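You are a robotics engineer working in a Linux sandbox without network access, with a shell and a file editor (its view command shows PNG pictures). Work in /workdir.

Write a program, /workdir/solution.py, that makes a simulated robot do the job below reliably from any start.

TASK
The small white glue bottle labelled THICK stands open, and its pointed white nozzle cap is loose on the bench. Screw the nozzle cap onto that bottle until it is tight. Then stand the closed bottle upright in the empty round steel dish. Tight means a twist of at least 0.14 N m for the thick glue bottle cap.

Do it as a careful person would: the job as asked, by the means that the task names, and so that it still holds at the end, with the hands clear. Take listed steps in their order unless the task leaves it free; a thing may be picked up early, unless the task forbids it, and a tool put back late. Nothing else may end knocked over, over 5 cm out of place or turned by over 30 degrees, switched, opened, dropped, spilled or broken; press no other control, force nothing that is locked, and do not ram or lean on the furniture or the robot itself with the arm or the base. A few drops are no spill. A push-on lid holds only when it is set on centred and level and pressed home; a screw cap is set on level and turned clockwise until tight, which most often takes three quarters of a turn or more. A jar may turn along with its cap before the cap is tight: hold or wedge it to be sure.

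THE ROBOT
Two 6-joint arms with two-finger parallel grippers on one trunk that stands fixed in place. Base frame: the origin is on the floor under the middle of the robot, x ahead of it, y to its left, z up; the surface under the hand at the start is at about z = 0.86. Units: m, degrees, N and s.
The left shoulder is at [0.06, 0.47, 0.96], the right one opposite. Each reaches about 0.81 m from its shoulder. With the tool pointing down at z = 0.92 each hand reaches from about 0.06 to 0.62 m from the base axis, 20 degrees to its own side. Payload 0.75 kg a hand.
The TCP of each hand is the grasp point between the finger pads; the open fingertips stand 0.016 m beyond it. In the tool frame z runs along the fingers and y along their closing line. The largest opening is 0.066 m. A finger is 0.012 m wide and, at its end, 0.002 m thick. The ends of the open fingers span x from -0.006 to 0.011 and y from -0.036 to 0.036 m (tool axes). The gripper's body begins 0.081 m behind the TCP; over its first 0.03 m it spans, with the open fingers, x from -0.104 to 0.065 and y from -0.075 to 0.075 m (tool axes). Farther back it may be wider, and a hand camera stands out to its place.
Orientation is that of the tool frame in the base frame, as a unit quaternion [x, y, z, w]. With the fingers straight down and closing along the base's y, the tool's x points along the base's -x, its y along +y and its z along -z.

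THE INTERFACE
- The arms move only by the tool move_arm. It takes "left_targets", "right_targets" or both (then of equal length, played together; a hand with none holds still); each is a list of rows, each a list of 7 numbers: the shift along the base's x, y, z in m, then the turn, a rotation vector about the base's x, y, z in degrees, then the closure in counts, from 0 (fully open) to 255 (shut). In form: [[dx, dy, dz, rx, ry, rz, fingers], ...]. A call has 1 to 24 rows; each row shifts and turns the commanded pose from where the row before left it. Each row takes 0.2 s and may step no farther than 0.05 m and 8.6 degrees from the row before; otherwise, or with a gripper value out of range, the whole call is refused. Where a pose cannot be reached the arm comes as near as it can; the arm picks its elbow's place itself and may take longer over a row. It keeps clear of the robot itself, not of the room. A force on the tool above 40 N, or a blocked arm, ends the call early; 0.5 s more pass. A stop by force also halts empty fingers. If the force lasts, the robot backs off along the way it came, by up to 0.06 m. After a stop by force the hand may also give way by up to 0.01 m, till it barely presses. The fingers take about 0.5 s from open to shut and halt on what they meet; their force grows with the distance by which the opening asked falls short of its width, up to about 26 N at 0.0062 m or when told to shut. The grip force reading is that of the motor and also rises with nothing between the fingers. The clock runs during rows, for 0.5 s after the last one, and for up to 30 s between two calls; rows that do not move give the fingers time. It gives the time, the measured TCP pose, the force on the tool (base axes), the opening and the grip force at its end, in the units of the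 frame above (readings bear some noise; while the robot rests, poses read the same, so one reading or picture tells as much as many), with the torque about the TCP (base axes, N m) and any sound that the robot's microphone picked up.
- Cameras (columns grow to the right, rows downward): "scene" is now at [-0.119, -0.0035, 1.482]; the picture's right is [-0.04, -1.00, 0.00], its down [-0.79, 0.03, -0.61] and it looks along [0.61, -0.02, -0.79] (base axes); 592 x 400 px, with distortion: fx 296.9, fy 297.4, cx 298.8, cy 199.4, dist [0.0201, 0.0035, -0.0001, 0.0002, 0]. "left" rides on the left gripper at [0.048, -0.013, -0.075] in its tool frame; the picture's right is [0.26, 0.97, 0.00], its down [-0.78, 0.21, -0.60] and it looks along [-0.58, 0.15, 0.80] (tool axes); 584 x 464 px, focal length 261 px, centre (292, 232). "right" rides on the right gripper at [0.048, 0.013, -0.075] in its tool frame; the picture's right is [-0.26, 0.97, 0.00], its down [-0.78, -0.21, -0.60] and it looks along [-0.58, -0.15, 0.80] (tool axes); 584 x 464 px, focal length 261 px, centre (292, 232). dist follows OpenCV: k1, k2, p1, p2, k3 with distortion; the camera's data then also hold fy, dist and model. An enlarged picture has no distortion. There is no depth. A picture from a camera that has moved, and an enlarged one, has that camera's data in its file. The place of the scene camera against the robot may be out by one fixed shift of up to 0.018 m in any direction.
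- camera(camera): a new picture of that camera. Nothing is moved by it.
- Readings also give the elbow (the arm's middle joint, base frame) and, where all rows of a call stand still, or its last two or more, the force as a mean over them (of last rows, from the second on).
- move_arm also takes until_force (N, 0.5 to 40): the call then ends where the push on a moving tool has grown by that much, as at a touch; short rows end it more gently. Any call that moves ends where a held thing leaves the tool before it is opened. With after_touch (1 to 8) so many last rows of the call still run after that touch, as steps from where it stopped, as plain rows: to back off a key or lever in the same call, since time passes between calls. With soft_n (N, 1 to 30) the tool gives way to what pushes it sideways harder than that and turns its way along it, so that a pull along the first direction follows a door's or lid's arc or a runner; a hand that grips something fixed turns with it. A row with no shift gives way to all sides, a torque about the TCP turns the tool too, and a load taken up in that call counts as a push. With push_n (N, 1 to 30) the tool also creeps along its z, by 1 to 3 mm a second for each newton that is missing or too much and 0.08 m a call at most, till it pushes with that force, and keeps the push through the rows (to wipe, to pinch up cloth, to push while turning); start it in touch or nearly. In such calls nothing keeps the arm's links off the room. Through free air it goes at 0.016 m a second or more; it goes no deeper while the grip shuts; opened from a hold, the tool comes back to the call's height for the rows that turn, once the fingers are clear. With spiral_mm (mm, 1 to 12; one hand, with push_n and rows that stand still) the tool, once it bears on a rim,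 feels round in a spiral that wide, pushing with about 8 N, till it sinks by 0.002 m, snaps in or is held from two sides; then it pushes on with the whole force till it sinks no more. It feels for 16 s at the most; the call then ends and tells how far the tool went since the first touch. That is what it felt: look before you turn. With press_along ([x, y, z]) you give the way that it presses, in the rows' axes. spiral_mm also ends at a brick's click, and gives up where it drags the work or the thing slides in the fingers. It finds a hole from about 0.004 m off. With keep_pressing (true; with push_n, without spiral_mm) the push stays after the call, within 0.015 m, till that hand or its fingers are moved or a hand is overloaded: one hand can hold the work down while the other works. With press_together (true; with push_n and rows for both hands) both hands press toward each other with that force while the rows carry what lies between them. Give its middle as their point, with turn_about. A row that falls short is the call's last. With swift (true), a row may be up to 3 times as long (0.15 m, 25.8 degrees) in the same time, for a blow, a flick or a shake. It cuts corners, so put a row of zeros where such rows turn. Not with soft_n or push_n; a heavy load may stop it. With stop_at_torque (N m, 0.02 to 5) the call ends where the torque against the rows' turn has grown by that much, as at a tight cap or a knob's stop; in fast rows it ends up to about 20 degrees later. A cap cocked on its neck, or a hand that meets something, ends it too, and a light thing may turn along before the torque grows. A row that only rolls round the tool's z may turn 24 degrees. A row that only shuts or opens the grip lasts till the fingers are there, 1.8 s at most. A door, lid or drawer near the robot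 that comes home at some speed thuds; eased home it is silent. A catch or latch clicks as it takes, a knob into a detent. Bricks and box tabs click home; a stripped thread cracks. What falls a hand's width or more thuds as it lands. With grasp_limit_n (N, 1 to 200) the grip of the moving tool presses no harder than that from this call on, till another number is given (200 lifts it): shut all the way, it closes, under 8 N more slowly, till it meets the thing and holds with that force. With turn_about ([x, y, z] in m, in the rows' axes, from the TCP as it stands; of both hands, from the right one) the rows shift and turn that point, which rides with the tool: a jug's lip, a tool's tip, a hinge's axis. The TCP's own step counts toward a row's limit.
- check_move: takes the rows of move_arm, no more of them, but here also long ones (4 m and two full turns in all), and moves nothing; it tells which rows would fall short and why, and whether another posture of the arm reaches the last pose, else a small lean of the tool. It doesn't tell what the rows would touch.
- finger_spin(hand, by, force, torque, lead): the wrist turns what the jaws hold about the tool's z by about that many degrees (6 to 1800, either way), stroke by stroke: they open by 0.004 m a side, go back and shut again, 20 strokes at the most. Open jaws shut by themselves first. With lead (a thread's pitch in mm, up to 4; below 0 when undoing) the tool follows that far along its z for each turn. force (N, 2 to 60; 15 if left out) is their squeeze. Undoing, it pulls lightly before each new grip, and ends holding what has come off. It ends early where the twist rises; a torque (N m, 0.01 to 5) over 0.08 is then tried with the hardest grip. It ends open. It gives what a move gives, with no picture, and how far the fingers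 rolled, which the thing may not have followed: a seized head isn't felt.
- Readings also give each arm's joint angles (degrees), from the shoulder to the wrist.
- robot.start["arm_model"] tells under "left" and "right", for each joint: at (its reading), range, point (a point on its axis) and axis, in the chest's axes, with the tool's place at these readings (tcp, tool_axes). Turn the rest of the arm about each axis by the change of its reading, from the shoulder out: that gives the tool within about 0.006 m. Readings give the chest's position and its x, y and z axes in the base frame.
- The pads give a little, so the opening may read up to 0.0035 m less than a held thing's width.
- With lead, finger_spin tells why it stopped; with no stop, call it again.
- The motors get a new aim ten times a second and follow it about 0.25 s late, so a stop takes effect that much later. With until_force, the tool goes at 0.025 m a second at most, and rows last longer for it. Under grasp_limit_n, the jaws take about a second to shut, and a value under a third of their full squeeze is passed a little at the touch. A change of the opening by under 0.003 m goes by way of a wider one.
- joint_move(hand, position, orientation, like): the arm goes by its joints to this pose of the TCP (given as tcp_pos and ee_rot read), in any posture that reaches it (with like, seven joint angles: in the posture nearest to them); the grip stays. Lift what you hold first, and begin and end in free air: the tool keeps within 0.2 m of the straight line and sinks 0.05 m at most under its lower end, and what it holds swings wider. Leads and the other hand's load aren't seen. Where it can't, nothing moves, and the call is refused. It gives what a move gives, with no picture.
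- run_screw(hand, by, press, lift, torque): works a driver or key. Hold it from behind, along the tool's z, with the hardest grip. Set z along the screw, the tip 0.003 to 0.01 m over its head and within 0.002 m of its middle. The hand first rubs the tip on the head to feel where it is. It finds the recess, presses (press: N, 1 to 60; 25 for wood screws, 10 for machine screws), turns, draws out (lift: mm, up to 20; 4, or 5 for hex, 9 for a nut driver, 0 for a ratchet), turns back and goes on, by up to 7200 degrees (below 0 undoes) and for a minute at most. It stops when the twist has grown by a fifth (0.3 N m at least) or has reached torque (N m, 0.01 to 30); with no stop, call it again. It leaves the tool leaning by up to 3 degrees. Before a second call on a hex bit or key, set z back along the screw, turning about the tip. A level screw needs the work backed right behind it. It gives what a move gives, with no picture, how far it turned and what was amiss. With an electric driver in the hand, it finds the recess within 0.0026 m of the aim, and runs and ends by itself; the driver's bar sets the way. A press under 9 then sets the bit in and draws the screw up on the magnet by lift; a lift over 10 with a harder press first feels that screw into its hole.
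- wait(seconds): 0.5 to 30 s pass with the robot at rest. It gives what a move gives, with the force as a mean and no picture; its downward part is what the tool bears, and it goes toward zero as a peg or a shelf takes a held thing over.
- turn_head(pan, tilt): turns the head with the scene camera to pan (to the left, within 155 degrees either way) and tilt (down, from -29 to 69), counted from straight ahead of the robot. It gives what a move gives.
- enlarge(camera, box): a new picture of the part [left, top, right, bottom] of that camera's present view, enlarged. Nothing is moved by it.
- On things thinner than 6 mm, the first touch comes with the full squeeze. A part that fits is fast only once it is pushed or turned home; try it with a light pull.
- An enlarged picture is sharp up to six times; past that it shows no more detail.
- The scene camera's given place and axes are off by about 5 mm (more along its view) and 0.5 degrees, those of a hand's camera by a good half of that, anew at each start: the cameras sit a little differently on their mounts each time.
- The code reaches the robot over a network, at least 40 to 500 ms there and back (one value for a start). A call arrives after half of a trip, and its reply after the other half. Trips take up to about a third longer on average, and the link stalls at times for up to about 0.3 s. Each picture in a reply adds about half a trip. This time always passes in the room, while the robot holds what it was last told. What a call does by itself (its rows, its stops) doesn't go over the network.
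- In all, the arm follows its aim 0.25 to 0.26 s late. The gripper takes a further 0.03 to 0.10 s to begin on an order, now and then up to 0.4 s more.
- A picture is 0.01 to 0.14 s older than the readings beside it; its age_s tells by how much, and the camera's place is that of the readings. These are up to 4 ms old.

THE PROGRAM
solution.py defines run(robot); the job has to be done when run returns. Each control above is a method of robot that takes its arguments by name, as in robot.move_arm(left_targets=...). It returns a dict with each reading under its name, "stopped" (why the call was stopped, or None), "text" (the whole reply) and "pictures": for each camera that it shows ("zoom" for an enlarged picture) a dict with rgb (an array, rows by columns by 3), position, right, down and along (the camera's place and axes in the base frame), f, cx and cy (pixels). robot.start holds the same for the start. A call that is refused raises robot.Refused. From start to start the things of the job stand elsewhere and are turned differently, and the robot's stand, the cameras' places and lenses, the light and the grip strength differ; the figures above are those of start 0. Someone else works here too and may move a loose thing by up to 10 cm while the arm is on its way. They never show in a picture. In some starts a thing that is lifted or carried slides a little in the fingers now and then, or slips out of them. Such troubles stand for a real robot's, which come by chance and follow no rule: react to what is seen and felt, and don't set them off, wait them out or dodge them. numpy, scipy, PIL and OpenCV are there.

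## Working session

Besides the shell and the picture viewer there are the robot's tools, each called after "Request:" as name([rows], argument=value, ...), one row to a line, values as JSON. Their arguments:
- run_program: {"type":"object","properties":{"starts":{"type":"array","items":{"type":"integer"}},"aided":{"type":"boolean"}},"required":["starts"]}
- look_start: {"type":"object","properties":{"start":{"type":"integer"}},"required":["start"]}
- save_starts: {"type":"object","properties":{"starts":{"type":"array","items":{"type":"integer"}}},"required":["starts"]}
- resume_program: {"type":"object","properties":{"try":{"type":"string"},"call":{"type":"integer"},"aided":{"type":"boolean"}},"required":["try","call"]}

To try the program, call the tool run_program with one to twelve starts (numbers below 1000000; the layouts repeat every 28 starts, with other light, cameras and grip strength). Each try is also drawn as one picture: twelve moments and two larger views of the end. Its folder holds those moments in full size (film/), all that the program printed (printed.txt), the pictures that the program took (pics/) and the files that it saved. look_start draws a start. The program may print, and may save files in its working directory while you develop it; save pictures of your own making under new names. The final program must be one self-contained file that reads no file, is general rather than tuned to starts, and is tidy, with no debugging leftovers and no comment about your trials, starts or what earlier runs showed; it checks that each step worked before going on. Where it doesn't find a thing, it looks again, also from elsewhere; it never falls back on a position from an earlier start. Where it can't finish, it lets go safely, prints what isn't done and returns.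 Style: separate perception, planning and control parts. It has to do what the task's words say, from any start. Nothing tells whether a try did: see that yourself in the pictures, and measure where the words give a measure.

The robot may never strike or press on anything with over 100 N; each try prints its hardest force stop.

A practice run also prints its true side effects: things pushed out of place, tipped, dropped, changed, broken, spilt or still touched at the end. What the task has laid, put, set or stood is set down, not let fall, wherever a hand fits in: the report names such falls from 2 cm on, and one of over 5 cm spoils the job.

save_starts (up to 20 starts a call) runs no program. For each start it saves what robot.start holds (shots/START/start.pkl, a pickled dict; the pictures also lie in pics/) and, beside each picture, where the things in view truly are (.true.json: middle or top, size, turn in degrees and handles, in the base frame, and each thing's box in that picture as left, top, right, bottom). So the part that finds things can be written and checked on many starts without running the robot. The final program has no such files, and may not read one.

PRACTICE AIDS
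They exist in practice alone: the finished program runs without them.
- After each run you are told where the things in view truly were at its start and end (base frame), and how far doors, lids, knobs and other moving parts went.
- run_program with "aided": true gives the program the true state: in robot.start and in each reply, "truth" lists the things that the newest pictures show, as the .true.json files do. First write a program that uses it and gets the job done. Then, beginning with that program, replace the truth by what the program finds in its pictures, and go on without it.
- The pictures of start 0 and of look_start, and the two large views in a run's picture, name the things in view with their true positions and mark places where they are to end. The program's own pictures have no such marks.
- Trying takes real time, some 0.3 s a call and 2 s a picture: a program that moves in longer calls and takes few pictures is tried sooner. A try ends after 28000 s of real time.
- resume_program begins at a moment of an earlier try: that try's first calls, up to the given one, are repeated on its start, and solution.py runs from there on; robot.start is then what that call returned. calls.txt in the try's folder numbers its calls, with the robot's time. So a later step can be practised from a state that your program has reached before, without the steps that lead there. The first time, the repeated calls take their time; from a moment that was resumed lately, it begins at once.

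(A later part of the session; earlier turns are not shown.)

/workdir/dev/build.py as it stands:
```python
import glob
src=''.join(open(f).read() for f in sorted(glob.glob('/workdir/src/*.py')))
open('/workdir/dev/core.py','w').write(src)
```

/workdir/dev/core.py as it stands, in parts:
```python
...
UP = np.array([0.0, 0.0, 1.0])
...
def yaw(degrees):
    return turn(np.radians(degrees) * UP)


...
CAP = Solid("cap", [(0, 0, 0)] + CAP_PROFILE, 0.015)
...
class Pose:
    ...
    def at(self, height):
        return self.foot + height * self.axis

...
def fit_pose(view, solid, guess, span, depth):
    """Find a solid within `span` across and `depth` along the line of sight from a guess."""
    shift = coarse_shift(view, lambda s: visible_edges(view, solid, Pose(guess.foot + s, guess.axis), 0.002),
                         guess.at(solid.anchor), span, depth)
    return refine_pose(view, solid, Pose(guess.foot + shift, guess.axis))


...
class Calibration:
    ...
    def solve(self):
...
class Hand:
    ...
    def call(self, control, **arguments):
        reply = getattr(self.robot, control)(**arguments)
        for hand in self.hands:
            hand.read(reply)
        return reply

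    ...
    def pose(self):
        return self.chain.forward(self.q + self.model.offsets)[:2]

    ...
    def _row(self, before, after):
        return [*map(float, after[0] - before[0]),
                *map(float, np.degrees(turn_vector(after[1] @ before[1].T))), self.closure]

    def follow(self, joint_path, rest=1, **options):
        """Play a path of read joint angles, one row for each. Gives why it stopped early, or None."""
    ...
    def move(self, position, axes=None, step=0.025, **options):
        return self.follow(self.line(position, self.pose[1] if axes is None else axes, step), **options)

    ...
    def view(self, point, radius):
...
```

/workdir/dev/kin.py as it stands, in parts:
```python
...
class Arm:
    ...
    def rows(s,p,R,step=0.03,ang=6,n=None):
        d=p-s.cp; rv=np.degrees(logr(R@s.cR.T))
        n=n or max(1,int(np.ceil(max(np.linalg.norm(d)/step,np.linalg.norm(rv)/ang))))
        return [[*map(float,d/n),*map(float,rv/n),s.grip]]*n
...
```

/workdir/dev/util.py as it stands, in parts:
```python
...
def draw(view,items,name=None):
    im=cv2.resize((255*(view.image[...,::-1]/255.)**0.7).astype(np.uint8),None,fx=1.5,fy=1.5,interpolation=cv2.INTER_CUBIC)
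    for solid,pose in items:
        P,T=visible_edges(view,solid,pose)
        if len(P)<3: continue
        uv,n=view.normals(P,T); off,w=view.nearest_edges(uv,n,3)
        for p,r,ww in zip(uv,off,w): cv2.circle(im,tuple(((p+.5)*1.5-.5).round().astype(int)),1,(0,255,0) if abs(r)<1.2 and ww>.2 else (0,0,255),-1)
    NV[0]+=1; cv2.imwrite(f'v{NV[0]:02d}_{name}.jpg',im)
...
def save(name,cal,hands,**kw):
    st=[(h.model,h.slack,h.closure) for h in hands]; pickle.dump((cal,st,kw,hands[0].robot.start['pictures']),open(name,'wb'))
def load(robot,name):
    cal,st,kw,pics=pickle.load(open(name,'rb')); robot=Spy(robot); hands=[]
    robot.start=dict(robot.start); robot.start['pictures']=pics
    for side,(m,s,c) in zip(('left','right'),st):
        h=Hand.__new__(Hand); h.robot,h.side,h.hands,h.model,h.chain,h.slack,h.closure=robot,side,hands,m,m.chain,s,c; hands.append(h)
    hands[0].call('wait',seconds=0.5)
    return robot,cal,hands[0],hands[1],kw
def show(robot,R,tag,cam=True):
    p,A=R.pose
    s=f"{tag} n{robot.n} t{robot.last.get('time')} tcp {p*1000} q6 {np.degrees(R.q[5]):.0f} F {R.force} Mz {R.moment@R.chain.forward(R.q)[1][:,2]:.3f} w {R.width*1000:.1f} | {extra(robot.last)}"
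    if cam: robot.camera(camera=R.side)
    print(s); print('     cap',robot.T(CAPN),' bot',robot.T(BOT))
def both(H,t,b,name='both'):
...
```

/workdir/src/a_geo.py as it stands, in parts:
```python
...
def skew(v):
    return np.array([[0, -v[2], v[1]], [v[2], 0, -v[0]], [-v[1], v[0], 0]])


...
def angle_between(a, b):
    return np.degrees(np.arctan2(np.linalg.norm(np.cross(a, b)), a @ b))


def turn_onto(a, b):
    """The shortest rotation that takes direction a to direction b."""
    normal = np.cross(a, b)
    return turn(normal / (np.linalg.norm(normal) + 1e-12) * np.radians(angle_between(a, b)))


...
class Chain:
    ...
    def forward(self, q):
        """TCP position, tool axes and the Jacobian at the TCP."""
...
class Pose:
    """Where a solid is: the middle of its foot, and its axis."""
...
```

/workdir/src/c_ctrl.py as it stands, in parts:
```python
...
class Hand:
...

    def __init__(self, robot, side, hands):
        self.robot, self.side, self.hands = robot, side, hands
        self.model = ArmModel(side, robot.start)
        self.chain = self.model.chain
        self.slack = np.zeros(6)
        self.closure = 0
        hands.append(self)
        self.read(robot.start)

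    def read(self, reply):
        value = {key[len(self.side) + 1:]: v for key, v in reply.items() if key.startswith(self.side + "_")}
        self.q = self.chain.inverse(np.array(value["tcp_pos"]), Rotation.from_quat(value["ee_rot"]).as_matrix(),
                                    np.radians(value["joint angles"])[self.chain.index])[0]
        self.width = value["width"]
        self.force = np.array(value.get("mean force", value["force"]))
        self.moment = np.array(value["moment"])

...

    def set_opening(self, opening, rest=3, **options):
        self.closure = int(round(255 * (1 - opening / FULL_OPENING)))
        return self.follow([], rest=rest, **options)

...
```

```bash
cd /workdir && head -12 runs/014_start16/printed.txt && cat runs/014_start16/calls.txt | sed -n 36,85p | tr '\n' ';' && cat > /tmp/a.py <<'EOF'
import sys,pickle; sys.path.insert(0,'/workdir/dev')
import numpy as np
from kin import *
from plot import *
np.set_printoptions(precision=2,suppress=True,linewidth=200)
log,K=pickle.load(open('/workdir/runs/008_start16/log.pkl','rb'))
for j in range(5):
    L=[l for l in log if l[0] in(('stair',j),('wait',j))]
    print(j,np.degrees([l[2][j]-L[0][2][j] for l in L]))
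    print('   others drift',np.degrees(L[-1][2]-L[0][2]))
EOF
python3 /tmp/a.py
```

```text
2 held q 0.82 foot [-0.61 -0.05 17.97] axis [-0.2  -0.63] width 16.4
   cap-neck [ 2.03 -0.17 14.67] tilts [-0.03  0.28] [0.06 0.  ] q 0.85 0.97 inhand [-0.87 -0.08 18.36] b moved [-0.03 -0.23  0.66]
OFFSET (0, 0) True
   cap-neck [ 0.43 -1.12  4.49] tilts [-0.27  0.39] [-0.05  0.11] q 0.91 0.98 inhand [-0.95 -0.07 18.48] b moved [-0.29 -0.02  0.31]
down n12 t58.0 tcp [386.37 -62.11 932.33] q6 -57 F [11.5 14.5 16.3] Mz 0.048 w 16.4 | 
     cap [0.402, -0.074, 0.939] yaw -91.0 tilt 1 z [0.917, 0.961]  bot [0.401, -0.075, 0.889] yaw -176.0 tilt 1 z [0.86, 0.918]
   cap-neck [ 1.41  1.87 -1.67] tilts [-0.73 -0.73] [0.04 0.76] q 0.90 0.98 inhand [-0.99 -0.08 18.57] b moved [ 0.11  0.58 -0.19]
   cap-neck [-1.34 -3.05  4.95] tilts [0.63 0.39] [-0.13 -0.02] q 0.84 0.98 inhand [-0.96 -0.09 18.49] b moved [-0.01  0.22  0.62]
OFFSET (1.5, 0) False
   cap-neck [ 0.91 -2.52  6.69] tilts [-0.05  0.46] [-0.06  0.02] q 0.85 0.98 inhand [-0.81 -0.05 18.33] b moved [ 0.22  0.22 -0.33]
down n27 t71.1 tcp [387.85 -63.27 932.1 ] q6 -57 F [ 5.6  8.3 11.7] Mz -0.055 w 16.4 | 
     cap [0.404, -0.075, 0.939] yaw -91.0 tilt 1 z [0.917, 0.961]  bot [0.401, -0.074, 0.889] yaw -176.0 tilt 1 z [0.86, 0.918]
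36 46.5 s enlarge;37 47.6 s wait;38 48.6 s wait;39 48.7 s enlarge;40 50.0 s move_arm;41 50.0 s enlarge;42 51.4 s move_arm;43 52.4 s move_arm;44 53.4 s move_arm;45 54.4 s move_arm;46 55.3 s move_arm;47 56.3 s move_arm;48 56.4 s enlarge;49 58.0 s move_arm;50 58.0 s camera;51 58.1 s enlarge;52 59.7 s move_arm;53 59.8 s enlarge;54 61.1 s move_arm;55 62.1 s move_arm;56 63.1 s move_arm;57 64.2 s move_arm;58 65.1 s move_arm;59 66.1 s move_arm;60 67.1 s move_arm;61 68.2 s move_arm;62 69.1 s move_arm;63 69.2 s enlarge;64 71.1 s move_arm;65 71.2 s camera;66 71.3 s enlarge;67 72.8 s move_arm;68 72.9 s enlarge;69 74.1 s move_arm;70 75.1 s move_arm;71 76.1 s move_arm;72 77.0 s move_arm;73 78.0 s move_arm;74 79.0 s move_arm;75 80.0 s move_arm;76 81.0 s move_arm;77 82.0 s move_arm;78 82.0 s enlarge;79 84.0 s move_arm;80 84.0 s camera;81 84.1 s enlarge;82 85.6 s move_arm;83 85.7 s enlarge;84 87.1 s move_arm;85 88.0 s move_arm;0 [0.   0.01 0.15 0.22 0.24 0.4  0.45 0.46 0.48 0.52 0.67 0.79 0.86 0.92 0.99 1.13 1.13 1.14 1.22 1.23 1.25 1.27 1.29]
   others drift [ 1.29  0.17  0.41  0.   -0.58 -0.16]
1 [0.   0.02 0.02 0.16 0.19 0.3  0.42 0.41 0.43 0.73 0.73 0.72 0.73 0.82 1.04 1.06 1.07 1.09 1.08 1.07 1.16 1.17 1.27]
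   others drift [-0.12  1.27 -0.19  0.16 -0.   -0.06]
2 [0.   0.09 0.27 0.41 0.5  0.74 1.09 0.96 0.97 0.97 1.02 1.06 1.11 1.06 1.08 1.23 1.18 1.23 1.21 1.37 1.38 1.56 1.56]
   others drift [ 0.1  -0.21  1.56  0.05  0.03 -0.02]
3 [0.   0.   0.   0.   0.   0.   0.52 0.52 0.52 0.52 0.52 0.52 0.52 0.52 1.04 1.04 1.04 1.04 1.04 1.04 1.04 1.04 1.04]
   others drift [ 0.04 -0.08 -0.12  1.04  0.19 -0.17]
4 [ 0.    0.01 -0.02 -0.06  0.26  0.25  0.31  0.35  0.42  0.47  0.51  0.47  0.44  0.69  0.67  0.77  0.74  0.73  0.76  0.89  0.88  0.87  1.19]
   others drift [-0.05 -0.08  0.17  0.    1.19  0.11]
```

```bash
cd /workdir && cat > solution.py <<'EOF'
import sys; sys.path.insert(0,'/workdir/dev')
from util import *
def jrows(H,steps,rest=1,**o):
    """command increments in joint space"""
    q=H.q.copy(); rows=[]; before=H.chain.forward(q)
    for d in steps:
        q=q+d; after=H.chain.forward(q); rows.append(H._row(before,after)); before=after
    rows+=[H._row(before,before)]*rest
    return H.call('move_arm',**{H.side+'_targets':rows},**o)
def run(robot):
    robot,cal,L,R,kw=load(robot,'/workdir/runs/010_start16/state.pkl')
    b,A=kw['b'],kw['A']; rng=np.random.default_rng(1); tip=np.array([0,0,0.018]); log=[]
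    def pt(): p,a=R.pose; return p+a@tip
    def J():
        p,a,j=R.chain.forward(R.q+R.model.offsets); return j[:3]-skew(a@tip)@j[3:]
    for trial in range(6):
      for strat in ('wp','we','all'):
        X=b+UP*0.10+np.r_[rng.uniform(-0.02,0.02,2),0]
        R.move(X+UP*0.03-A@tip,A); R.move(X-A@tip,A,rest=2); errs=[]
        for i in range(9):
            e=X-pt(); errs.append(np.hypot(*e[:2])*1000); log.append((strat,'s',e,R.q))
            if errs[-1]<0.6 or i==8: break
            idx={'wp':[0,4],'we':[0,2],'all':[0,2,4]}[strat]; j=J()
            d=np.zeros(6); d[idx]=np.linalg.pinv(j[:2,idx])@e[:2]
            jrows(R,[0.8*d],rest=1)
        p0=pt(); q0=R.q; dr=[]
        for k in range(3):
            d=np.zeros(6); d[1]=0.004/abs(J()[2,1]); jrows(R,[d/2,d/2],rest=1); dr.append((pt()-p0)*1000)
        print(strat,np.array(errs),'desc',np.array(dr).ravel(),'dq',np.degrees(R.q-q0))
EOF
```

```text
(no output)
```

Request:
resume_program(try="010_start16", call=37, aided=true)

```text
start 16: the program ran to its end; ended at 227 s after 163 calls; force stops 0; side effects: thick glue/cap is still touched; picture: runs/015_start16/film.png
truly, at the start (base frame, m): thick glue bottle middle [0.401, -0.075, 0.889], turned -176.0 degrees; screw dish top [0.315, 0.068, 0.862], turned -175.0 degrees; steel screw dish middle [0.315, 0.068, 0.869], turned -175.0 degrees; thick glue bottle cap middle [0.35, -0.13, 0.881], turned -90.0 degrees; green battery middle [0.51, -0.135, 0.887], turned -90.0 degrees; black spare pickup middle [0.54, -0.21, 0.873], turned -90.0 degrees; bass thumbwheel middle [0.661, 0.112, 0.971], turned to 0.0 degrees (shut 0.0, open 360.0); soldering iron middle [0.641, -0.335, 0.904], turned 0.0 degrees; pickup selector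 switch middle [0.6, 0.316, 0.967], turned to -0.0 degrees (shut -22.0, open 22.0); soldering iron stand middle [0.63, -0.335, 0.889], turned -90.0 degrees
truly, at the end (base frame, m): thick glue bottle middle [0.401, -0.075, 0.889], turned -176.0 degrees; screw dish top [0.315, 0.068, 0.862], turned -175.0 degrees; thick glue bottle cap middle [0.405, -0.059, 0.978], turned -92.0 degrees; green battery middle [0.51, -0.135, 0.887], turned -90.0 degrees; steel screw dish middle [0.315, 0.068, 0.869], turned -175.0 degrees; black spare pickup middle [0.54, -0.21, 0.873], turned -90.0 degrees; tailpiece middle [0.7, -0.01, 0.966], turned to -0.0 degrees (shut 0.0, open 110.0); bass thumbwheel middle [0.661, 0.112, 0.971], turned to 0.0 degrees (shut 0.0, open 360.0); red test probe middle [0.671, -0.236, 0.868], turned 180.0 degrees; black test probe middle [0.665, -0.258, 0.868], turned 180.0 degrees; pickup selector switch middle [0.6, 0.316, 0.967], turned to -0.0 degrees (shut -22.0, open 22.0); soldering iron stand middle [0.63, -0.335, 0.889], turned -90.0 degrees; guitar bridge middle [0.545, 0.485, 0.869], turned -10.0 degrees; green buffing compound bar middle [0.603, 0.432, 0.871], turned -84.0 degrees; neck volume knob middle [0.797, 0.082, 0.972], turned to 0.0 degrees (shut 0.0, open 300.0); braided pickup lead middle [0.737, 0.19, 0.894]
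truly, parts that move: bass thumbwheel turns from 0 (shut) to 360 (open) degrees: 0 at the start, 0 to 0 on the way, 0 at the end; pickup selector switch turns from -22 (shut) to 22 (open) degrees: -0 at the start, -0 to -0 on the way, -0 at the end; tailpiece turns from 0 (shut) to 110 (open) degrees: -0 at the start, -0 to -0 on the way, -0 at the end; neck volume knob turns from 0 (shut) to 300 (open) degrees: 0 at the start, 0 to 0 on the way, 0 at the end
wp [0.78 0.74 0.53] desc [-0.98 -0.16 -0.72 -0.96  0.29 -1.36 -1.14 -0.15 -2.28] dq [ 0.23 -0.3   0.97 -0.34 -0.67 -0.06]
we [0.77 0.41] desc [-0.43 -0.24 -0.68 -0.28 -0.05 -0.63 -0.18 -0.05 -0.63] dq [ 0.06 -0.04  0.19 -0.12 -0.14  0.07]
all [3.2  2.44 0.91 0.68 0.47] desc [-0.51  0.54 -0.39 -0.91  0.18 -2.01 -1.67 -0.04 -3.77] dq [ 0.15 -0.03  0.76 -0.02 -0.5   0.11]
wp [1.01 1.36 1.59 1.3  0.89 0.37] desc [-0.38  0.34 -0.73  0.06  0.99 -1.46 -0.91 -0.   -1.31] dq [ 0.13 -0.06  0.35 -0.12 -0.18 -0.02]
we [1.83 1.68 1.1  1.11 1.33 1.48 0.95 0.68 0.33] desc [-1.53  0.25 -0.2  -1.96  0.57 -0.17 -1.96  0.57 -0.17] dq [ 0.22  0.02 -0.01 -0.03  0.22  0.12]
all [1.23 0.74 0.7  0.48] desc [-0.55 -0.57 -1.07 -1.09 -1.13 -3.05 -1.36 -0.97 -2.98] dq [ 0.11 -0.11  0.76 -0.14 -0.31  0.14]
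wp [1.95 0.54] desc [-0.32 -0.33 -0.08 -0.4  -0.11 -0.2  -0.76  0.36 -0.54] dq [ 0.14 -0.17  0.4  -0.12 -0.34  0.16]
we [0.91 1.21 1.28 1.88 0.55] desc [ 0.35  0.66 -0.13 -0.27 -0.32 -1.64 -0.48 -0.06 -1.43] dq [ 0.09 -0.09  0.42 -0.12 -0.34 -0.14]
all [0.87 1.41 1.35 1.31 0.2 ] desc [ 0.57  0.79  0.25 -0.63 -0.35 -0.78  0.04  0.74 -0.34] dq [ 0.05 -0.06  0.16  0.   -0.33  0.06]
wp [1.71 1.03 0.96 0.96 0.91 0.41] desc [-0.1   0.1  -0.2  -0.15  0.27 -1.04 -0.72 -0.32 -0.89] dq [ 0.1   0.05  0.09 -0.12  0.09 -0.06]
we [2.3  0.86 1.4  0.84 0.77 0.28] desc [-0.21 -0.22 -1.5  -0.18 -0.55 -1.23 -0.2   0.01 -4.13] dq [ 0.07 -0.03  0.84 -0.12 -0.81  0.13]
all [1.66 2.01 1.85 0.41] desc [-0.73 -0.64 -0.48 -0.73 -0.54 -0.08 -1.54 -0.46 -2.99] dq [ 0.15 -0.18  0.89 -0.13 -0.47  0.2 ]
wp [2.04 1.73 1.22 0.5 ] desc [-0.46 -0.4   0.16 -0.47 -0.24  0.37 -1.5  -0.1   0.49] dq [ 0.17 -0.19  0.24 -0.12  0.06 -0.  ]
we [1.29 1.38 1.2  1.42 1.46 0.7  0.4 ] desc [-0.65  0.46  0.06 -0.96  0.74 -1.04 -1.31  0.08 -1.71] dq [ 0.17 -0.08  0.46 -0.13 -0.27  0.04]
all [1.88 0.78 0.8  1.03 1.12 0.72 0.53] desc [-0.6   0.49  1.   -0.82  0.93  1.13 -0.94  0.9   1.14] dq [ 0.24  0.07 -0.34 -0.23  0.28  0.05]
wp [1.94 2.07 1.99 0.39] desc [ 0.19  0.06 -0.79  0.24  0.72 -1.93 -1.1  -0.59 -3.94] dq [ 0.01 -0.02  0.78  0.09 -0.52  0.15]
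we [1.45 1.06 0.97 1.04 1.34 0.56] desc [-0.1   0.07  1.31  0.57  0.99  0.25 -0.07 -0.33 -0.03] dq [ 0.03 -0.09  0.17 -0.12 -0.08  0.03]
all [2.67 2.02 1.88 1.48 0.57] desc [-0.65 -0.6   0.25 -0.55 -0.5   0.55 -0.45 -0.6  -0.15] dq [-0.05 -0.1   0.22  0.11  0.   -0.04]
```

```bash
cd /workdir && cat > solution.py <<'EOF'
import sys; sys.path.insert(0,'/workdir/dev')
from util import *
def jrows(H,steps,rest=1,**o):
    """command increments in joint space"""
    q=H.q.copy(); rows=[]; before=H.chain.forward(q)
    for d in steps:
        q=q+d; after=H.chain.forward(q); rows.append(H._row(before,after)); before=after
    rows+=[H._row(before,before)]*rest
    return H.call('move_arm',**{H.side+'_targets':rows},**o)
def run(robot):
    robot,cal,L,R,kw=load(robot,'/workdir/runs/010_start16/state.pkl')
    b,A=kw['b'],kw['A']; rng=np.random.default_rng(1); tip=np.array([0,0,0.018]); log=[]
    def pt(): p,a=R.pose; return p+a@tip
    def J():
        p,a,j=R.chain.forward(R.q+R.model.offsets); return j[:3]-skew(a@tip)@j[3:]
    res={}
    for trial in range(6):
      for strat in ('slow','slow0','fast'):
        X=b+UP*0.10+np.r_[rng.uniform(-0.03,0.01,2),0]
        R.move(X+UP*0.03-A@tip,A); R.move(X-A@tip,A,rest=2); errs=[]; zs=[]
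        def step(T,gain=0.8,n=1,rest=1):
            e=T-pt(); idx=[0,2,4]; d=np.zeros(6); d[idx]=np.linalg.solve(J()[:,idx],e*[gain,gain,1]); q=R.q
            jrows(R,[d/n]*n,rest=rest); log.append((strat,d,R.q-q))
            errs.append(np.hypot(*(X-pt())[:2])*1000); zs.append((pt()-X)[2]*1000)
        if strat=='fast':
            for i in range(6):
                if np.hypot(*(X-pt())[:2])<0.0006: break
                step(np.r_[X[:2],pt()[2]])
            errs=errs[-1:]; zs=zs[-1:]
            for k in range(2): step(np.r_[X[:2],pt()[2]-0.006],n=2)
        else:
            for i in range(9): step(np.r_[X[:2],pt()[2]-0.002],rest=1 if strat=='slow' else 0,gain=0.8 if strat=='slow' else 0.5)
        print(strat,np.array(errs).round(1),np.array(zs).round(0),'tilt %.1f'%angle_between(R.pose[1][:,2],A[:,2]))
    pickle.dump(log,open('log.pkl','wb'))
EOF
```

```text
(no output)
```

Request:
resume_program(try="010_start16", call=37, aided=true)

```text
start 16: the program ran to its end; ended at 222 s after 174 calls; force stops 0; side effects: thick glue/cap is still touched; picture: runs/016_start16/film.png
truly, at the start (base frame, m): thick glue bottle middle [0.401, -0.075, 0.889], turned -176.0 degrees; screw dish top [0.315, 0.068, 0.862], turned -175.0 degrees; steel screw dish middle [0.315, 0.068, 0.869], turned -175.0 degrees; thick glue bottle cap middle [0.35, -0.13, 0.881], turned -90.0 degrees; green battery middle [0.51, -0.135, 0.887], turned -90.0 degrees; black spare pickup middle [0.54, -0.21, 0.873], turned -90.0 degrees; bass thumbwheel middle [0.661, 0.112, 0.971], turned to 0.0 degrees (shut 0.0, open 360.0); soldering iron middle [0.641, -0.335, 0.904], turned 0.0 degrees; pickup selector switch middle [0.6, 0.316, 0.967], turned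 to -0.0 degrees (shut -22.0, open 22.0); soldering iron stand middle [0.63, -0.335, 0.889], turned -90.0 degrees
truly, at the end (base frame, m): thick glue bottle middle [0.401, -0.075, 0.889], turned -176.0 degrees; screw dish top [0.315, 0.068, 0.862], turned -175.0 degrees; thick glue bottle cap middle [0.396, -0.069, 0.971], turned -92.0 degrees; green battery middle [0.51, -0.135, 0.887], turned -90.0 degrees; steel screw dish middle [0.315, 0.068, 0.869], turned -175.0 degrees; black spare pickup middle [0.54, -0.21, 0.873], turned -90.0 degrees; tailpiece middle [0.7, -0.01, 0.966], turned to -0.0 degrees (shut 0.0, open 110.0); bass thumbwheel middle [0.661, 0.112, 0.971], turned to 0.0 degrees (shut 0.0, open 360.0); red test probe middle [0.671, -0.236, 0.868], turned 180.0 degrees; black test probe middle [0.665, -0.258, 0.868], turned 180.0 degrees; soldering iron middle [0.641, -0.335, 0.904], turned 0.0 degrees; pickup selector switch middle [0.6, 0.316, 0.967], turned to -0.0 degrees (shut -22.0, open 22.0); soldering iron stand middle [0.63, -0.335, 0.889], turned -90.0 degrees; guitar bridge middle [0.545, 0.485, 0.869], turned -10.0 degrees; green buffing compound bar middle [0.603, 0.432, 0.871], turned -84.0 degrees; neck volume knob middle [0.797, 0.082, 0.972], turned to 0.0 degrees (shut 0.0, open 300.0)
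truly, parts that move: bass thumbwheel turns from 0 (shut) to 360 (open) degrees: 0 at the start, 0 to 0 on the way, 0 at the end; pickup selector switch turns from -22 (shut) to 22 (open) degrees: -0 at the start, -0 to -0 on the way, -0 at the end; tailpiece turns from 0 (shut) to 110 (open) degrees: -0 at the start, -0 to -0 on the way, -0 at the end; neck volume knob turns from 0 (shut) to 300 (open) degrees: 0 at the start, 0 to 0 on the way, 0 at the end
slow [0.7 0.9 1.  0.4 0.5 0.4 0.8 1.  0.6] [ -2.  -5.  -6.  -9. -11. -12. -12. -16. -16.] tilt 0.3
slow0 [1.7 1.8 1.8 1.5 0.6 0.6 0.2 0.4 1. ] [  1.  -0.  -1.  -4.  -5.  -5.  -9. -11. -13.] tilt 0.8
fast [0.5 2.5 1.6] [ -4.  -4. -12.] tilt 0.7
slow [0.6 0.4 1.2 0.3 0.8 0.4 0.5 0.4 0.4] [ -3.  -3.  -8.  -8.  -9. -14. -15. -17. -19.] tilt 0.3
slow0 [0.9 0.8 0.6 0.5 0.4 0.6 0.6 0.6 0.8] [  2.  -0.  -2.  -5.  -5.  -7.  -9. -10. -15.] tilt 1.0
fast [0.4 0.9 0.6] [ 0. -6. -9.] tilt 0.4
slow [1.7 1.4 0.9 0.3 0.4 0.8 0.9 1.1 0.9] [ -3.  -5.  -7.  -7.  -8. -10. -13. -16. -16.] tilt 1.1
slow0 [0.7 0.6 1.  0.3 0.7 0.3 0.5 0.2 0.7] [ -1.  -4.  -4.  -8. -10. -10. -13. -14. -16.] tilt 0.5
fast [0.2 0.5 0.6] [  0.  -5. -11.] tilt 0.2
slow [0.7 0.5 0.4 1.  0.7 0.5 0.9 0.2 0.2] [  1.  -1.  -1.  -1.  -6.  -6. -10. -10. -12.] tilt 1.3
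slow0 [1.7 1.8 1.5 1.1 0.6 0.4 0.3 0.4 0.5] [ -1.  -3.  -4.  -7.  -9. -10. -13. -15. -17.] tilt 0.4
fast [1.1 1.4 0.5] [ -0.  -4. -12.] tilt 0.9
slow [0.3 0.2 0.6 0.4 0.3 0.6 0.9 0.4 1. ] [ -3.  -3.  -7.  -7. -10. -12. -15. -15. -19.] tilt 1.0
slow0 [2.5 2.6 2.1 0.7 0.5 0.4 0.5 0.8 0.8] [  1.   1.   0.  -2.  -4.  -4.  -6. -10. -12.] tilt 0.8
fast [0.5 0.4 0.4] [-1. -4. -9.] tilt 0.6
slow [0.4 1.1 0.4 0.6 0.9 0.5 0.8 0.6 0.7] [  2.   1.  -3.  -3.  -7.  -8. -10. -12. -13.] tilt 1.3
slow0 [0.6 0.2 0.3 0.9 1.2 1.3 1.  0.6 0.8] [ -3.  -5.  -5.  -9. -11. -11. -14. -17. -19.] tilt 0.4
fast [0.5 0.5 0.6] [ -1.  -4. -11.] tilt 0.3
```

```bash
cd /workdir
python3 - <<'EOF'
s=open('src/c_ctrl.py').read()
s=s.replace('''    def set_opening(self''','''    def point(self, spot):
        """Where a spot given in the tool's axes is."""
        position, axes = self.pose
        return position + axes @ spot

    def nudge(self, shift, spot):
        """Shift a spot of the tool a little, by the joints that stick least."""
        _, axes, jacobian = self.chain.forward(self.q + self.model.offsets)
        rate = (jacobian[:3] - skew(axes @ spot) @ jacobian[3:]) * self.NIMBLE
        step = self.NIMBLE * (rate.T @ np.linalg.solve(rate @ rate.T + 1e-5 * np.eye(3), shift))
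        before, after = self.chain.forward(self.q), self.chain.forward(self.q + step)
        return self.call("move_arm", **{self.side + "_targets": [self._row(before, after), self._row(after, after)]})

    def roll(self, degrees, step=8.0, rest=1, **options):
        """Roll the tool about its own z."""
        count = int(np.ceil(abs(degrees) / step))
        axis = self.chain.forward(self.q)[1][:, 2]
        rows = [[0, 0, 0, *map(float, axis * degrees / count), self.closure]] * count
        rows += [[0] * 6 + [self.closure]] * rest
        return self.call("move_arm", **{self.side + "_targets": rows}, **options)

    def set_opening(self''')
s=s.replace('''
    def __init__(self, robot, side, hands):''','''    NIMBLE = np.array([1.0, 0.1, 1.0, 0.05, 1.0, 0.0])

    def __init__(self, robot, side, hands):''')
open('src/c_ctrl.py','w').write(s)
EOF
python3 dev/build.py
cat > solution.py <<'EOF'
import sys; sys.path.insert(0,'/workdir/dev')
from util import *
def run(robot):
    robot,cal,L,R,kw=load(robot,'/workdir/runs/010_start16/state.pkl')
    t,b,bm,A=kw['t'],kw['b'],kw['bm'],kw['A']
    t=Pose(np.array([-1.0,0,18])/1000,np.array([0,0,-1.0]))
    A=yaw(80)@A
    R.move(b+UP*0.105,A)
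    t,bb=both(R,t,b); b=bb.at(0.0575)-UP*0.0575
    spot=t.foot+np.array([0.8,0.2,-1.5])/1000; neck=b+UP*0.0575
    A2=turn_onto(R.pose[1]@t.axis,UP)@R.pose[1]
    R.move(neck+UP*0.02-A2@spot,A2)
    for i in range(25):
        e=neck-R.point(spot); print('  ',e*1000,R.force)
        if e[2]>0.0065 or R.force[2]>14: break
        R.nudge(np.r_[0.7*e[:2],-0.002],spot)
    show(robot,R,'seated'); both(R,t,b)
    R.call('wait',seconds=0.5)
    save('state.pkl',cal,[L,R],t=t,b=b,bm=bm,A=A,spot=spot); print('saved at',37+robot.n)
    for i in range(10):
        R.roll(30,step=6,rest=0); show(robot,R,'roll')
    both(R,t,b)
EOF
```

```text
(no output)
```

Request:
resume_program(try="010_start16", call=37, aided=true)

```text
start 16: the program ran to its end; ended at 95 s after 50 calls; force stops 0; side effects: thick glue/cap is still touched; picture: runs/017_start16/film.png
truly, at the start (base frame, m): thick glue bottle middle [0.401, -0.075, 0.889], turned -176.0 degrees; screw dish top [0.315, 0.068, 0.862], turned -175.0 degrees; steel screw dish middle [0.315, 0.068, 0.869], turned -175.0 degrees; thick glue bottle cap middle [0.35, -0.13, 0.881], turned -90.0 degrees; green battery middle [0.51, -0.135, 0.887], turned -90.0 degrees; black spare pickup middle [0.54, -0.21, 0.873], turned -90.0 degrees; bass thumbwheel middle [0.661, 0.112, 0.971], turned to 0.0 degrees (shut 0.0, open 360.0); soldering iron middle [0.641, -0.335, 0.904], turned 0.0 degrees; pickup selector switch middle [0.6, 0.316, 0.967], turned to -0.0 degrees (shut -22.0, open 22.0); soldering iron stand middle [0.63, -0.335, 0.889], turned -90.0 degrees
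truly, at the end (base frame, m): thick glue bottle middle [0.401, -0.081, 0.89], turned -16.0 degrees; screw dish top [0.315, 0.068, 0.862], turned -175.0 degrees; thick glue bottle cap middle [0.398, -0.081, 0.934], turned 49.0 degrees; green battery middle [0.51, -0.135, 0.887], turned -90.0 degrees; steel screw dish middle [0.315, 0.068, 0.869], turned -175.0 degrees; black spare pickup middle [0.54, -0.21, 0.873], turned -90.0 degrees; tailpiece middle [0.7, -0.01, 0.966], turned to -0.0 degrees (shut 0.0, open 110.0); bass thumbwheel middle [0.661, 0.112, 0.971], turned to 0.0 degrees (shut 0.0, open 360.0); soldering iron stand middle [0.63, -0.335, 0.889], turned -90.0 degrees; pickup selector switch middle [0.6, 0.316, 0.967], turned to -0.0 degrees (shut -22.0, open 22.0); guitar bridge middle [0.545, 0.485, 0.869], turned -10.0 degrees; green buffing compound bar middle [0.603, 0.432, 0.871], turned -84.0 degrees; brass wool pot middle [0.755, -0.305, 0.879], turned -90.0 degrees; neck volume knob middle [0.797, 0.082, 0.972], turned to 0.0 degrees (shut 0.0, open 300.0); braided pickup lead middle [0.737, 0.19, 0.894]; neck tone knob middle [0.827, 0.026, 0.968], turned to 0.0 degrees (shut 0.0, open 300.0)
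truly, parts that move: bass thumbwheel turns from 0 (shut) to 360 (open) degrees: 0 at the start, 0 to 0 on the way, 0 at the end; pickup selector switch turns from -22 (shut) to 22 (open) degrees: -0 at the start, -0 to -0 on the way, -0 at the end; tailpiece turns from 0 (shut) to 110 (open) degrees: -0 at the start, -0 to -0 on the way, -0 at the end; neck volume knob turns from 0 (shut) to 300 (open) degrees: 0 at the start, 0 to 0 on the way, 0 at the end; neck tone knob turns from 0 (shut) to 300 (open) degrees: 0 at the start, 0 to 0 on the way, 0 at the end
tilt 3 z [0.917, 0.961]  bot [0.401, -0.075, 0.889] yaw -176.0 tilt 1 z [0.86, 0.918]
   cap-neck [-0.87 -1.25 -0.99] tilts [-2.09 -2.  ] [0.25 0.36] q 0.85 0.86 inhand [-0.22 -0.09 17.2 ] b moved [-0.4   0.45  0.08]
saved at 66
roll n30 t79.4 tcp [383.07 -65.38 931.56] q6 -108 F [-2.6 -4.1  5.6] Mz -0.027 w 16.4 | 
     cap [0.399, -0.077, 0.939] yaw -40.0 tilt 3 z [0.917, 0.961]  bot [0.401, -0.075, 0.889] yaw -178.0 tilt 0 z [0.86, 0.918]
roll n32 t81.3 tcp [382.96 -65.31 929.39] q6 -78 F [2.1 2.4 4.1] Mz -0.009 w 16.4 | 
     cap [0.399, -0.077, 0.936] yaw -71.0 tilt 3 z [0.914, 0.958]  bot [0.4, -0.076, 0.889] yaw 180.0 tilt 0 z [0.86, 0.918]
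roll n34 t83.0 tcp [382.14 -66.93 927.83] q6 -48 F [-0.4 -0.6  4. ] Mz 0.002 w 16.4 | 
     cap [0.398, -0.079, 0.935] yaw -100.0 tilt 2 z [0.913, 0.957]  bot [0.399, -0.077, 0.89] yaw 177.0 tilt 2 z [0.86, 0.92]
roll n36 t84.6 tcp [382.63 -68.26 927.37] q6 -17 F [ -8.7 -13.   -1.2] Mz -0.036 w 16.4 | 
     cap [0.399, -0.08, 0.934] yaw -131.0 tilt 2 z [0.913, 0.956]  bot [0.4, -0.079, 0.889] yaw 147.0 tilt 2 z [0.86, 0.919]
roll n38 t86.3 tcp [383.01 -68.54 927.57] q6 12 F [-2.2 -3.4  3.9] Mz -0.009 w 16.4 | 
     cap [0.399, -0.08, 0.934] yaw -160.0 tilt 2 z [0.913, 0.956]  bot [0.4, -0.08, 0.889] yaw 117.0 tilt 2 z [0.86, 0.919]
roll n40 t88.0 tcp [383.22 -68.74 927.53] q6 43 F [ -7.3 -11.    0.3] Mz -0.035 w 16.4 | 
     cap [0.399, -0.081, 0.934] yaw 169.0 tilt 3 z [0.912, 0.956]  bot [0.401, -0.08, 0.889] yaw 100.0 tilt 2 z [0.86, 0.919]
roll n42 t89.6 tcp [382.91 -69.64 927.53] q6 73 F [-11.8 -18.3  -2.3] Mz -0.031 w 16.4 | 
     cap [0.399, -0.081, 0.934] yaw 139.0 tilt 3 z [0.912, 0.956]  bot [0.401, -0.081, 0.889] yaw 72.0 tilt 2 z [0.86, 0.919]
roll n44 t91.4 tcp [382.41 -69.54 927.52] q6 103 F [-12.6 -17.7  -2.2] Mz -0.012 w 16.4 | 
     cap [0.398, -0.081, 0.934] yaw 109.0 tilt 3 z [0.912, 0.956]  bot [0.4, -0.081, 0.89] yaw 43.0 tilt 3 z [0.86, 0.92]
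roll n46 t93.1 tcp [382.41 -68.92 927.52] q6 134 F [ -9.6 -12.7  -0.3] Mz -0.014 w 16.4 | 
     cap [0.398, -0.081, 0.934] yaw 79.0 tilt 3 z [0.912, 0.956]  bot [0.401, -0.081, 0.89] yaw 13.0 tilt 3 z [0.86, 0.92]
roll n48 t94.8 tcp [382.3  -68.78 927.44] q6 164 F [-6.  -9.3  1.8] Mz -0.034 w 16.4 | 
     cap [0.398, -0.081, 0.934] yaw 49.0 tilt 3 z [0.912, 0.957]  bot [0.401, -0.081, 0.89] yaw -16.0 tilt 3 z [0.86, 0.92]
   cap-neck [-0.21 -0.75 -6.07] tilts [-3.43  0.66] [-2.95  1.43] q 0.83 0.98 inhand [-0.33 -0.08 17.46] b moved [ 0.9  -6.38  0.77]
```

```bash
cd /workdir && head -24 runs/017_start16/printed.txt
```

```text
   cap-neck [ 0.87 -1.89 27.29] tilts [ 2.44 -0.11] [0.15 0.11] q 0.85 0.86 inhand [-0.11 -0.14 17.05] b moved [-0.03 -0.31  0.62]
   [ -0.56   0.12 -22.01] [18.4 21.3  4.1]
   [ -0.69  -0.27 -22.08] [13.  16.7  2.5]
   [ -0.58  -0.22 -18.08] [16.3 22.   3.3]
   [  0.13   0.23 -15.69] [18.6 22.4  3.4]
   [  0.63   0.07 -14.29] [17.1 22.2  4.1]
   [  0.43  -0.47 -14.  ] [15.4 20.3  2.9]
   [  0.27  -0.85 -12.34] [16.2 18.3  4.2]
   [ 0.51 -0.19 -9.27] [16.4 20.1  3.1]
   [ 0.71 -0.31 -8.48] [14.6 18.6  2.9]
   [ 0.37 -0.54 -8.35] [14.8 18.5  3. ]
   [-0.46  0.16 -7.02] [13.8 17.7  3.7]
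   [-0.37  0.46 -3.93] [14.9 18.6  2.7]
   [-0.17  0.79 -1.84] [13.9 18.9  3.6]
   [-0.47  0.35 -1.84] [12.4 16.4  3.3]
   [-0.85 -0.66 -1.53] [15.9 19.2  5.4]
   [-0.95 -0.56 -1.53] [13.7 15.9  6.6]
   [-0.43  0.01 -1.39] [15.9 18.7  7.5]
   [-0.37 -0.4  -1.36] [14.7 18.   9.3]
   [-0.21 -0.35 -1.25] [15.1 16.8 10.9]
   [-0.28 -0.55 -1.2 ] [14.5 16.8 11.3]
   [-0.12 -0.48 -1.18] [7.2 8.5 8.3]
   [ 0.07 -0.61 -0.99] [12.6 17.3 13.8]
   [ 0.33 -0.32 -0.87] [13.9 16.9 14.9]
```

```bash
cd /workdir && sed -n 64,76p runs/017_start16/calls.txt && cat > solution.py <<'EOF'
import sys; sys.path.insert(0,'/workdir/dev')
from util import *
def run(robot):
    robot,cal,L,R,kw=load(robot,'/workdir/runs/017_start16/state.pkl')
    t,b,bm,A=kw['t'],kw['b'],kw['bm'],kw['A']
    R.follow([],rest=8,push_n=15,keep_pressing=True); show(robot,R,'push')
    for i in range(7):
        R.roll(30,step=6,rest=0,push_n=15,keep_pressing=True); show(robot,R,'roll')
    both(R,t,b)
EOF
```

```text
64 76.2 s camera
65 76.2 s enlarge
66 77.7 s wait
67 79.4 s move_arm
68 79.5 s camera
69 81.3 s move_arm
70 81.3 s camera
71 83.0 s move_arm
72 83.0 s camera
73 84.6 s move_arm
74 84.7 s camera
75 86.3 s move_arm
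76 86.4 s camera
```

Request:
resume_program(try="017_start16", call=72, aided=true)

```text
start 16: the program ran to its end; ended at 98 s after 18 calls; force stops 0; side effects: thick glue/cap is still touched; picture: runs/018_start16/film.png
truly, at the start (base frame, m): thick glue bottle middle [0.401, -0.075, 0.889], turned -176.0 degrees; screw dish top [0.315, 0.068, 0.862], turned -175.0 degrees; steel screw dish middle [0.315, 0.068, 0.869], turned -175.0 degrees; thick glue bottle cap middle [0.35, -0.13, 0.881], turned -90.0 degrees; green battery middle [0.51, -0.135, 0.887], turned -90.0 degrees; black spare pickup middle [0.54, -0.21, 0.873], turned -90.0 degrees; bass thumbwheel middle [0.661, 0.112, 0.971], turned to 0.0 degrees (shut 0.0, open 360.0); soldering iron middle [0.641, -0.335, 0.904], turned 0.0 degrees; pickup selector switch middle [0.6, 0.316, 0.967], turned to -0.0 degrees (shut -22.0, open 22.0); soldering iron stand middle [0.63, -0.335, 0.889], turned -90.0 degrees
truly, at the end (base frame, m): thick glue bottle middle [0.406, -0.072, 0.889], turned 127.0 degrees; screw dish top [0.315, 0.068, 0.862], turned -175.0 degrees; thick glue bottle cap middle [0.407, -0.073, 0.931], turned 41.0 degrees; green battery middle [0.51, -0.135, 0.887], turned -90.0 degrees; steel screw dish middle [0.315, 0.068, 0.869], turned -175.0 degrees; black spare pickup middle [0.54, -0.21, 0.873], turned -90.0 degrees; tailpiece middle [0.7, -0.01, 0.966], turned to -0.0 degrees (shut 0.0, open 110.0); bass thumbwheel middle [0.661, 0.112, 0.971], turned to 0.0 degrees (shut 0.0, open 360.0); soldering iron middle [0.641, -0.335, 0.904], turned 0.0 degrees; soldering iron stand middle [0.63, -0.335, 0.889], turned -90.0 degrees;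 pickup selector switch middle [0.6, 0.316, 0.967], turned to -0.0 degrees (shut -22.0, open 22.0); guitar bridge middle [0.545, 0.485, 0.869], turned -10.0 degrees; red test lead middle [0.811, -0.123, 0.867]; green buffing compound bar middle [0.603, 0.432, 0.871], turned -84.0 degrees; black test lead middle [0.818, -0.124, 0.867]; brass wool pot middle [0.755, -0.305, 0.879], turned -90.0 degrees
truly, parts that move: bass thumbwheel turns from 0 (shut) to 360 (open) degrees: 0 at the start, 0 to 0 on the way, 0 at the end; pickup selector switch turns from -22 (shut) to 22 (open) degrees: -0 at the start, -0 to -0 on the way, -0 at the end; tailpiece turns from 0 (shut) to 110 (open) degrees: -0 at the start, -0 to -0 on the way, -0 at the end
push n2 t85.8 tcp [384.75 -64.5  926.31] q6 -48 F [ 7.84 11.27 18.18] Mz -0.021 w 16.8 | 
     cap [0.401, -0.076, 0.934] yaw -102.0 tilt 1 z [0.912, 0.955]  bot [0.401, -0.076, 0.889] yaw 144.0 tilt 1 z [0.859, 0.918]
roll n4 t87.4 tcp [386.4  -63.26 925.6 ] q6 -18 F [ 7.6 10.1 23.3] Mz 0.009 w 16.7 | 
     cap [0.404, -0.074, 0.933] yaw -134.0 tilt 1 z [0.911, 0.955]  bot [0.403, -0.075, 0.889] yaw 143.0 tilt 2 z [0.859, 0.918]
roll n6 t89.2 tcp [387.84 -63.22 924.83] q6 11 F [ 6.4  7.8 24.6] Mz 0.028 w 16.3 | 
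     cap [0.405, -0.074, 0.933] yaw -164.0 tilt 2 z [0.911, 0.955]  bot [0.404, -0.074, 0.889] yaw 140.0 tilt 2 z [0.859, 0.918]
roll n8 t90.9 tcp [389.96 -64.33 924.98] q6 40 F [ 8.4 10.3 21.1] Mz -0.022 w 16.3 | 
     cap [0.407, -0.076, 0.933] yaw 166.0 tilt 4 z [0.911, 0.955]  bot [0.405, -0.074, 0.889] yaw 136.0 tilt 3 z [0.859, 0.919]
roll n10 t92.7 tcp [388.9  -64.13 924.38] q6 70 F [ 1.5  0.2 17.4] Mz -0.031 w 16.8 | 
     cap [0.405, -0.076, 0.933] yaw 134.0 tilt 4 z [0.911, 0.955]  bot [0.405, -0.074, 0.889] yaw 131.0 tilt 3 z [0.859, 0.919]
roll n12 t94.4 tcp [388.25 -62.38 923.23] q6 99 F [ 7.4  9.7 22.1] Mz -0.044 w 16.8 | 
     cap [0.404, -0.074, 0.932] yaw 101.0 tilt 2 z [0.91, 0.954]  bot [0.405, -0.073, 0.889] yaw 129.0 tilt 2 z [0.859, 0.918]
roll n14 t96.0 tcp [388.99 -62.25 922.59] q6 129 F [ 9.7 12.3 22.5] Mz -0.006 w 16.7 | 
     cap [0.405, -0.073, 0.932] yaw 71.0 tilt 1 z [0.91, 0.953]  bot [0.405, -0.072, 0.889] yaw 128.0 tilt 1 z [0.859, 0.918]
roll n16 t97.7 tcp [389.96 -62.45 921.8 ] q6 158 F [ 1.8  2.5 18.4] Mz -0.058 w 16.5 | 
     cap [0.407, -0.073, 0.931] yaw 41.0 tilt 2 z [0.91, 0.953]  bot [0.406, -0.072, 0.889] yaw 127.0 tilt 1 z [0.859, 0.918]
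   cap-neck [-2.09  0.29 -9.78] tilts [-0.61 -8.14] [3.73 0.76] q 0.51 0.82 inhand [ 1.11 -0.21 14.94] b moved [3.39 3.45 1.8 ]
```

```bash
cd /workdir && tail -3 runs/018_start16/calls.txt && cat > solution.py <<'EOF'
import sys; sys.path.insert(0,'/workdir/dev')
from util import *
def run(robot):
    robot,cal,L,R,kw=load(robot,'/workdir/runs/017_start16/state.pkl')
    t,b,bm,A=kw['t'],kw['b'],kw['bm'],kw['A']
    R.set_opening(0.035); show(robot,R,'open')
    R.move(R.pose[0]+UP*0.03); R.roll(-260,step=20); show(robot,R,'back')
    b=b+[0.005,0.003,0]
    v=R.view(b+UP*0.055,0.05); c,q=fit_pose(v,CAP,Pose(b+UP*0.05,UP),0.008,0.006); draw(v,[(CAP,c)],'c'); print(c,q,(c.foot-b)*1000)
    spot=np.array([0,0,0.018]); A2=turn_onto(-R.pose[1][:,2],UP)@R.pose[1]
    R.move(c.foot+UP*0.015-A2@spot,A2)
    for i in range(15):
        e=c.foot-R.point(spot)
        if e[2]>-0.001: break
        R.nudge(np.r_[0.7*e[:2],-0.002],spot)
    print(e*1000); R.set_opening(0,rest=5); show(robot,R,'shut')
    R.call('wait',seconds=0.5); print('call',90+robot.n)
    R.follow([],rest=8,push_n=15,keep_pressing=True); show(robot,R,'push')
    for i in range(10):
        R.roll(20,step=4,rest=0,push_n=15,keep_pressing=True); show(robot,R,'roll')
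    both(R,t,b)
EOF
```

```text
88 97.7 s move_arm
89 97.8 s camera
90 97.9 s enlarge
```

Request:
resume_program(try="018_start16", call=90, aided=true)

```text
start 16: the program ran to its end; ended at 132 s after 38 calls; force stops 0; side effects: thick glue/cap is still touched; picture: runs/019_start16/film.png
truly, at the start (base frame, m): thick glue bottle middle [0.401, -0.075, 0.889], turned -176.0 degrees; screw dish top [0.315, 0.068, 0.862], turned -175.0 degrees; steel screw dish middle [0.315, 0.068, 0.869], turned -175.0 degrees; thick glue bottle cap middle [0.35, -0.13, 0.881], turned -90.0 degrees; green battery middle [0.51, -0.135, 0.887], turned -90.0 degrees; black spare pickup middle [0.54, -0.21, 0.873], turned -90.0 degrees; bass thumbwheel middle [0.661, 0.112, 0.971], turned to 0.0 degrees (shut 0.0, open 360.0); soldering iron middle [0.641, -0.335, 0.904], turned 0.0 degrees; pickup selector switch middle [0.6, 0.316, 0.967], turned to -0.0 degrees (shut -22.0, open 22.0); soldering iron stand middle [0.63, -0.335, 0.889], turned -90.0 degrees
truly, at the end (base frame, m): thick glue bottle middle [0.415, -0.067, 0.889], turned -29.0 degrees; screw dish top [0.315, 0.068, 0.862], turned -175.0 degrees; thick glue bottle cap middle [0.414, -0.068, 0.931], turned -156.0 degrees; green battery middle [0.51, -0.135, 0.887], turned -90.0 degrees; steel screw dish middle [0.315, 0.068, 0.869], turned -175.0 degrees; black spare pickup middle [0.54, -0.21, 0.873], turned -90.0 degrees; tailpiece middle [0.7, -0.01, 0.966], turned to -0.0 degrees (shut 0.0, open 110.0); bass thumbwheel middle [0.661, 0.112, 0.971], turned to 0.0 degrees (shut 0.0, open 360.0); black test probe middle [0.665, -0.258, 0.868], turned 180.0 degrees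; soldering iron middle [0.641, -0.335, 0.904], turned 0.0 degrees; soldering iron stand middle [0.63, -0.335, 0.889], turned -90.0 degrees; pickup selector switch middle [0.6, 0.316, 0.967], turned to -0.0 degrees (shut -22.0, open 22.0); guitar bridge middle [0.545, 0.485, 0.869], turned -10.0 degrees; red test lead middle [0.811, -0.123, 0.867]; black test lead middle [0.818, -0.124, 0.867]; green buffing compound bar middle [0.603, 0.432, 0.871], turned -84.0 degrees
truly, parts that move: bass thumbwheel turns from 0 (shut) to 360 (open) degrees: 0 at the start, 0 to 0 on the way, 0 at the end; pickup selector switch turns from -22 (shut) to 22 (open) degrees: -0 at the start, -0 to -0 on the way, -0 at the end; tailpiece turns from 0 (shut) to 110 (open) degrees: -0 at the start, -0 to -0 on the way, -0 at the end; neck volume knob turns from 0 (shut) to 300 (open) degrees: 0 at the start, 0 to 0 on the way, 0 at the end
5
push n16 t115.6 tcp [390.95 -57.44 925.57] q6 -97 F [ 6.91  9.94 18.71] Mz 0.046 w 16.5 | 
     cap [0.408, -0.07, 0.931] yaw 41.0 tilt 0 z [0.91, 0.953]  bot [0.408, -0.07, 0.889] yaw 127.0 tilt 0 z [0.86, 0.918]
roll n18 t117.2 tcp [391.98 -57.18 925.39] q6 -78 F [ 9.9 12.9 23.6] Mz -0.009 w 16.5 | 
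     cap [0.409, -0.07, 0.931] yaw 22.0 tilt 1 z [0.909, 0.953]  bot [0.409, -0.069, 0.889] yaw 125.0 tilt 1 z [0.859, 0.918]
roll n20 t118.9 tcp [392.41 -56.2  924.45] q6 -58 F [-0.7  0.9 20.1] Mz -0.110 w 16.5 | 
     cap [0.409, -0.069, 0.931] yaw 2.0 tilt 1 z [0.909, 0.953]  bot [0.409, -0.068, 0.889] yaw 124.0 tilt 0 z [0.86, 0.918]
roll n22 t120.6 tcp [394.54 -56.44 924.78] q6 -39 F [ 2.7  3.6 20.1] Mz -0.136 w 16.4 | 
     cap [0.411, -0.069, 0.931] yaw -18.0 tilt 1 z [0.909, 0.953]  bot [0.411, -0.068, 0.889] yaw 107.0 tilt 1 z [0.859, 0.918]
roll n24 t122.3 tcp [395.57 -56.21 924.47] q6 -19 F [12.2 13.3 23.7] Mz -0.119 w 16.4 | 
     cap [0.412, -0.068, 0.931] yaw -37.0 tilt 1 z [0.909, 0.953]  bot [0.412, -0.068, 0.889] yaw 89.0 tilt 0 z [0.86, 0.918]
roll n26 t123.9 tcp [396.61 -55.81 924.26] q6 0 F [12.2 13.1 26.1] Mz -0.122 w 16.4 | 
     cap [0.413, -0.068, 0.931] yaw -56.0 tilt 1 z [0.909, 0.953]  bot [0.412, -0.067, 0.889] yaw 71.0 tilt 1 z [0.859, 0.918]
roll n28 t125.6 tcp [397.55 -56.07 924.23] q6 20 F [ 4.4  3.9 18.9] Mz -0.108 w 16.4 | 
     cap [0.414, -0.068, 0.931] yaw -75.0 tilt 3 z [0.909, 0.953]  bot [0.413, -0.067, 0.889] yaw 51.0 tilt 2 z [0.859, 0.918]
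roll n30 t127.3 tcp [398.69 -56.28 924.2 ] q6 39 F [13.8 13.1 23.7] Mz -0.069 w 16.6 | 
     cap [0.415, -0.068, 0.931] yaw -95.0 tilt 3 z [0.909, 0.953]  bot [0.414, -0.066, 0.889] yaw 31.0 tilt 2 z [0.859, 0.919]
roll n32 t128.9 tcp [399.03 -56.74 923.8 ] q6 59 F [ 9.5  6.6 22.9] Mz -0.130 w 16.7 | 
     cap [0.415, -0.069, 0.931] yaw -116.0 tilt 4 z [0.909, 0.953]  bot [0.415, -0.066, 0.889] yaw 11.0 tilt 3 z [0.859, 0.919]
roll n34 t130.6 tcp [399.07 -56.92 923.39] q6 78 F [12.1 11.1 25.2] Mz -0.067 w 16.7 | 
     cap [0.415, -0.068, 0.931] yaw -135.0 tilt 3 z [0.909, 0.953]  bot [0.416, -0.067, 0.889] yaw -8.0 tilt 2 z [0.859, 0.919]
roll n36 t132.3 tcp [398.62 -57.11 922.71] q6 98 F [ 6.6  4.6 21.9] Mz -0.050 w 16.6 | 
     cap [0.414, -0.068, 0.931] yaw -156.0 tilt 2 z [0.909, 0.953]  bot [0.415, -0.067, 0.889] yaw -29.0 tilt 2 z [0.859, 0.918]
   cap-neck [ 3.82  5.19 -8.14] tilts [ 0.92 -8.  ] [ 0.49 -0.33] q 0.57 0.36 inhand [ 3.    0.88 14.09] b moved [2.82 3.53 2.15]
```

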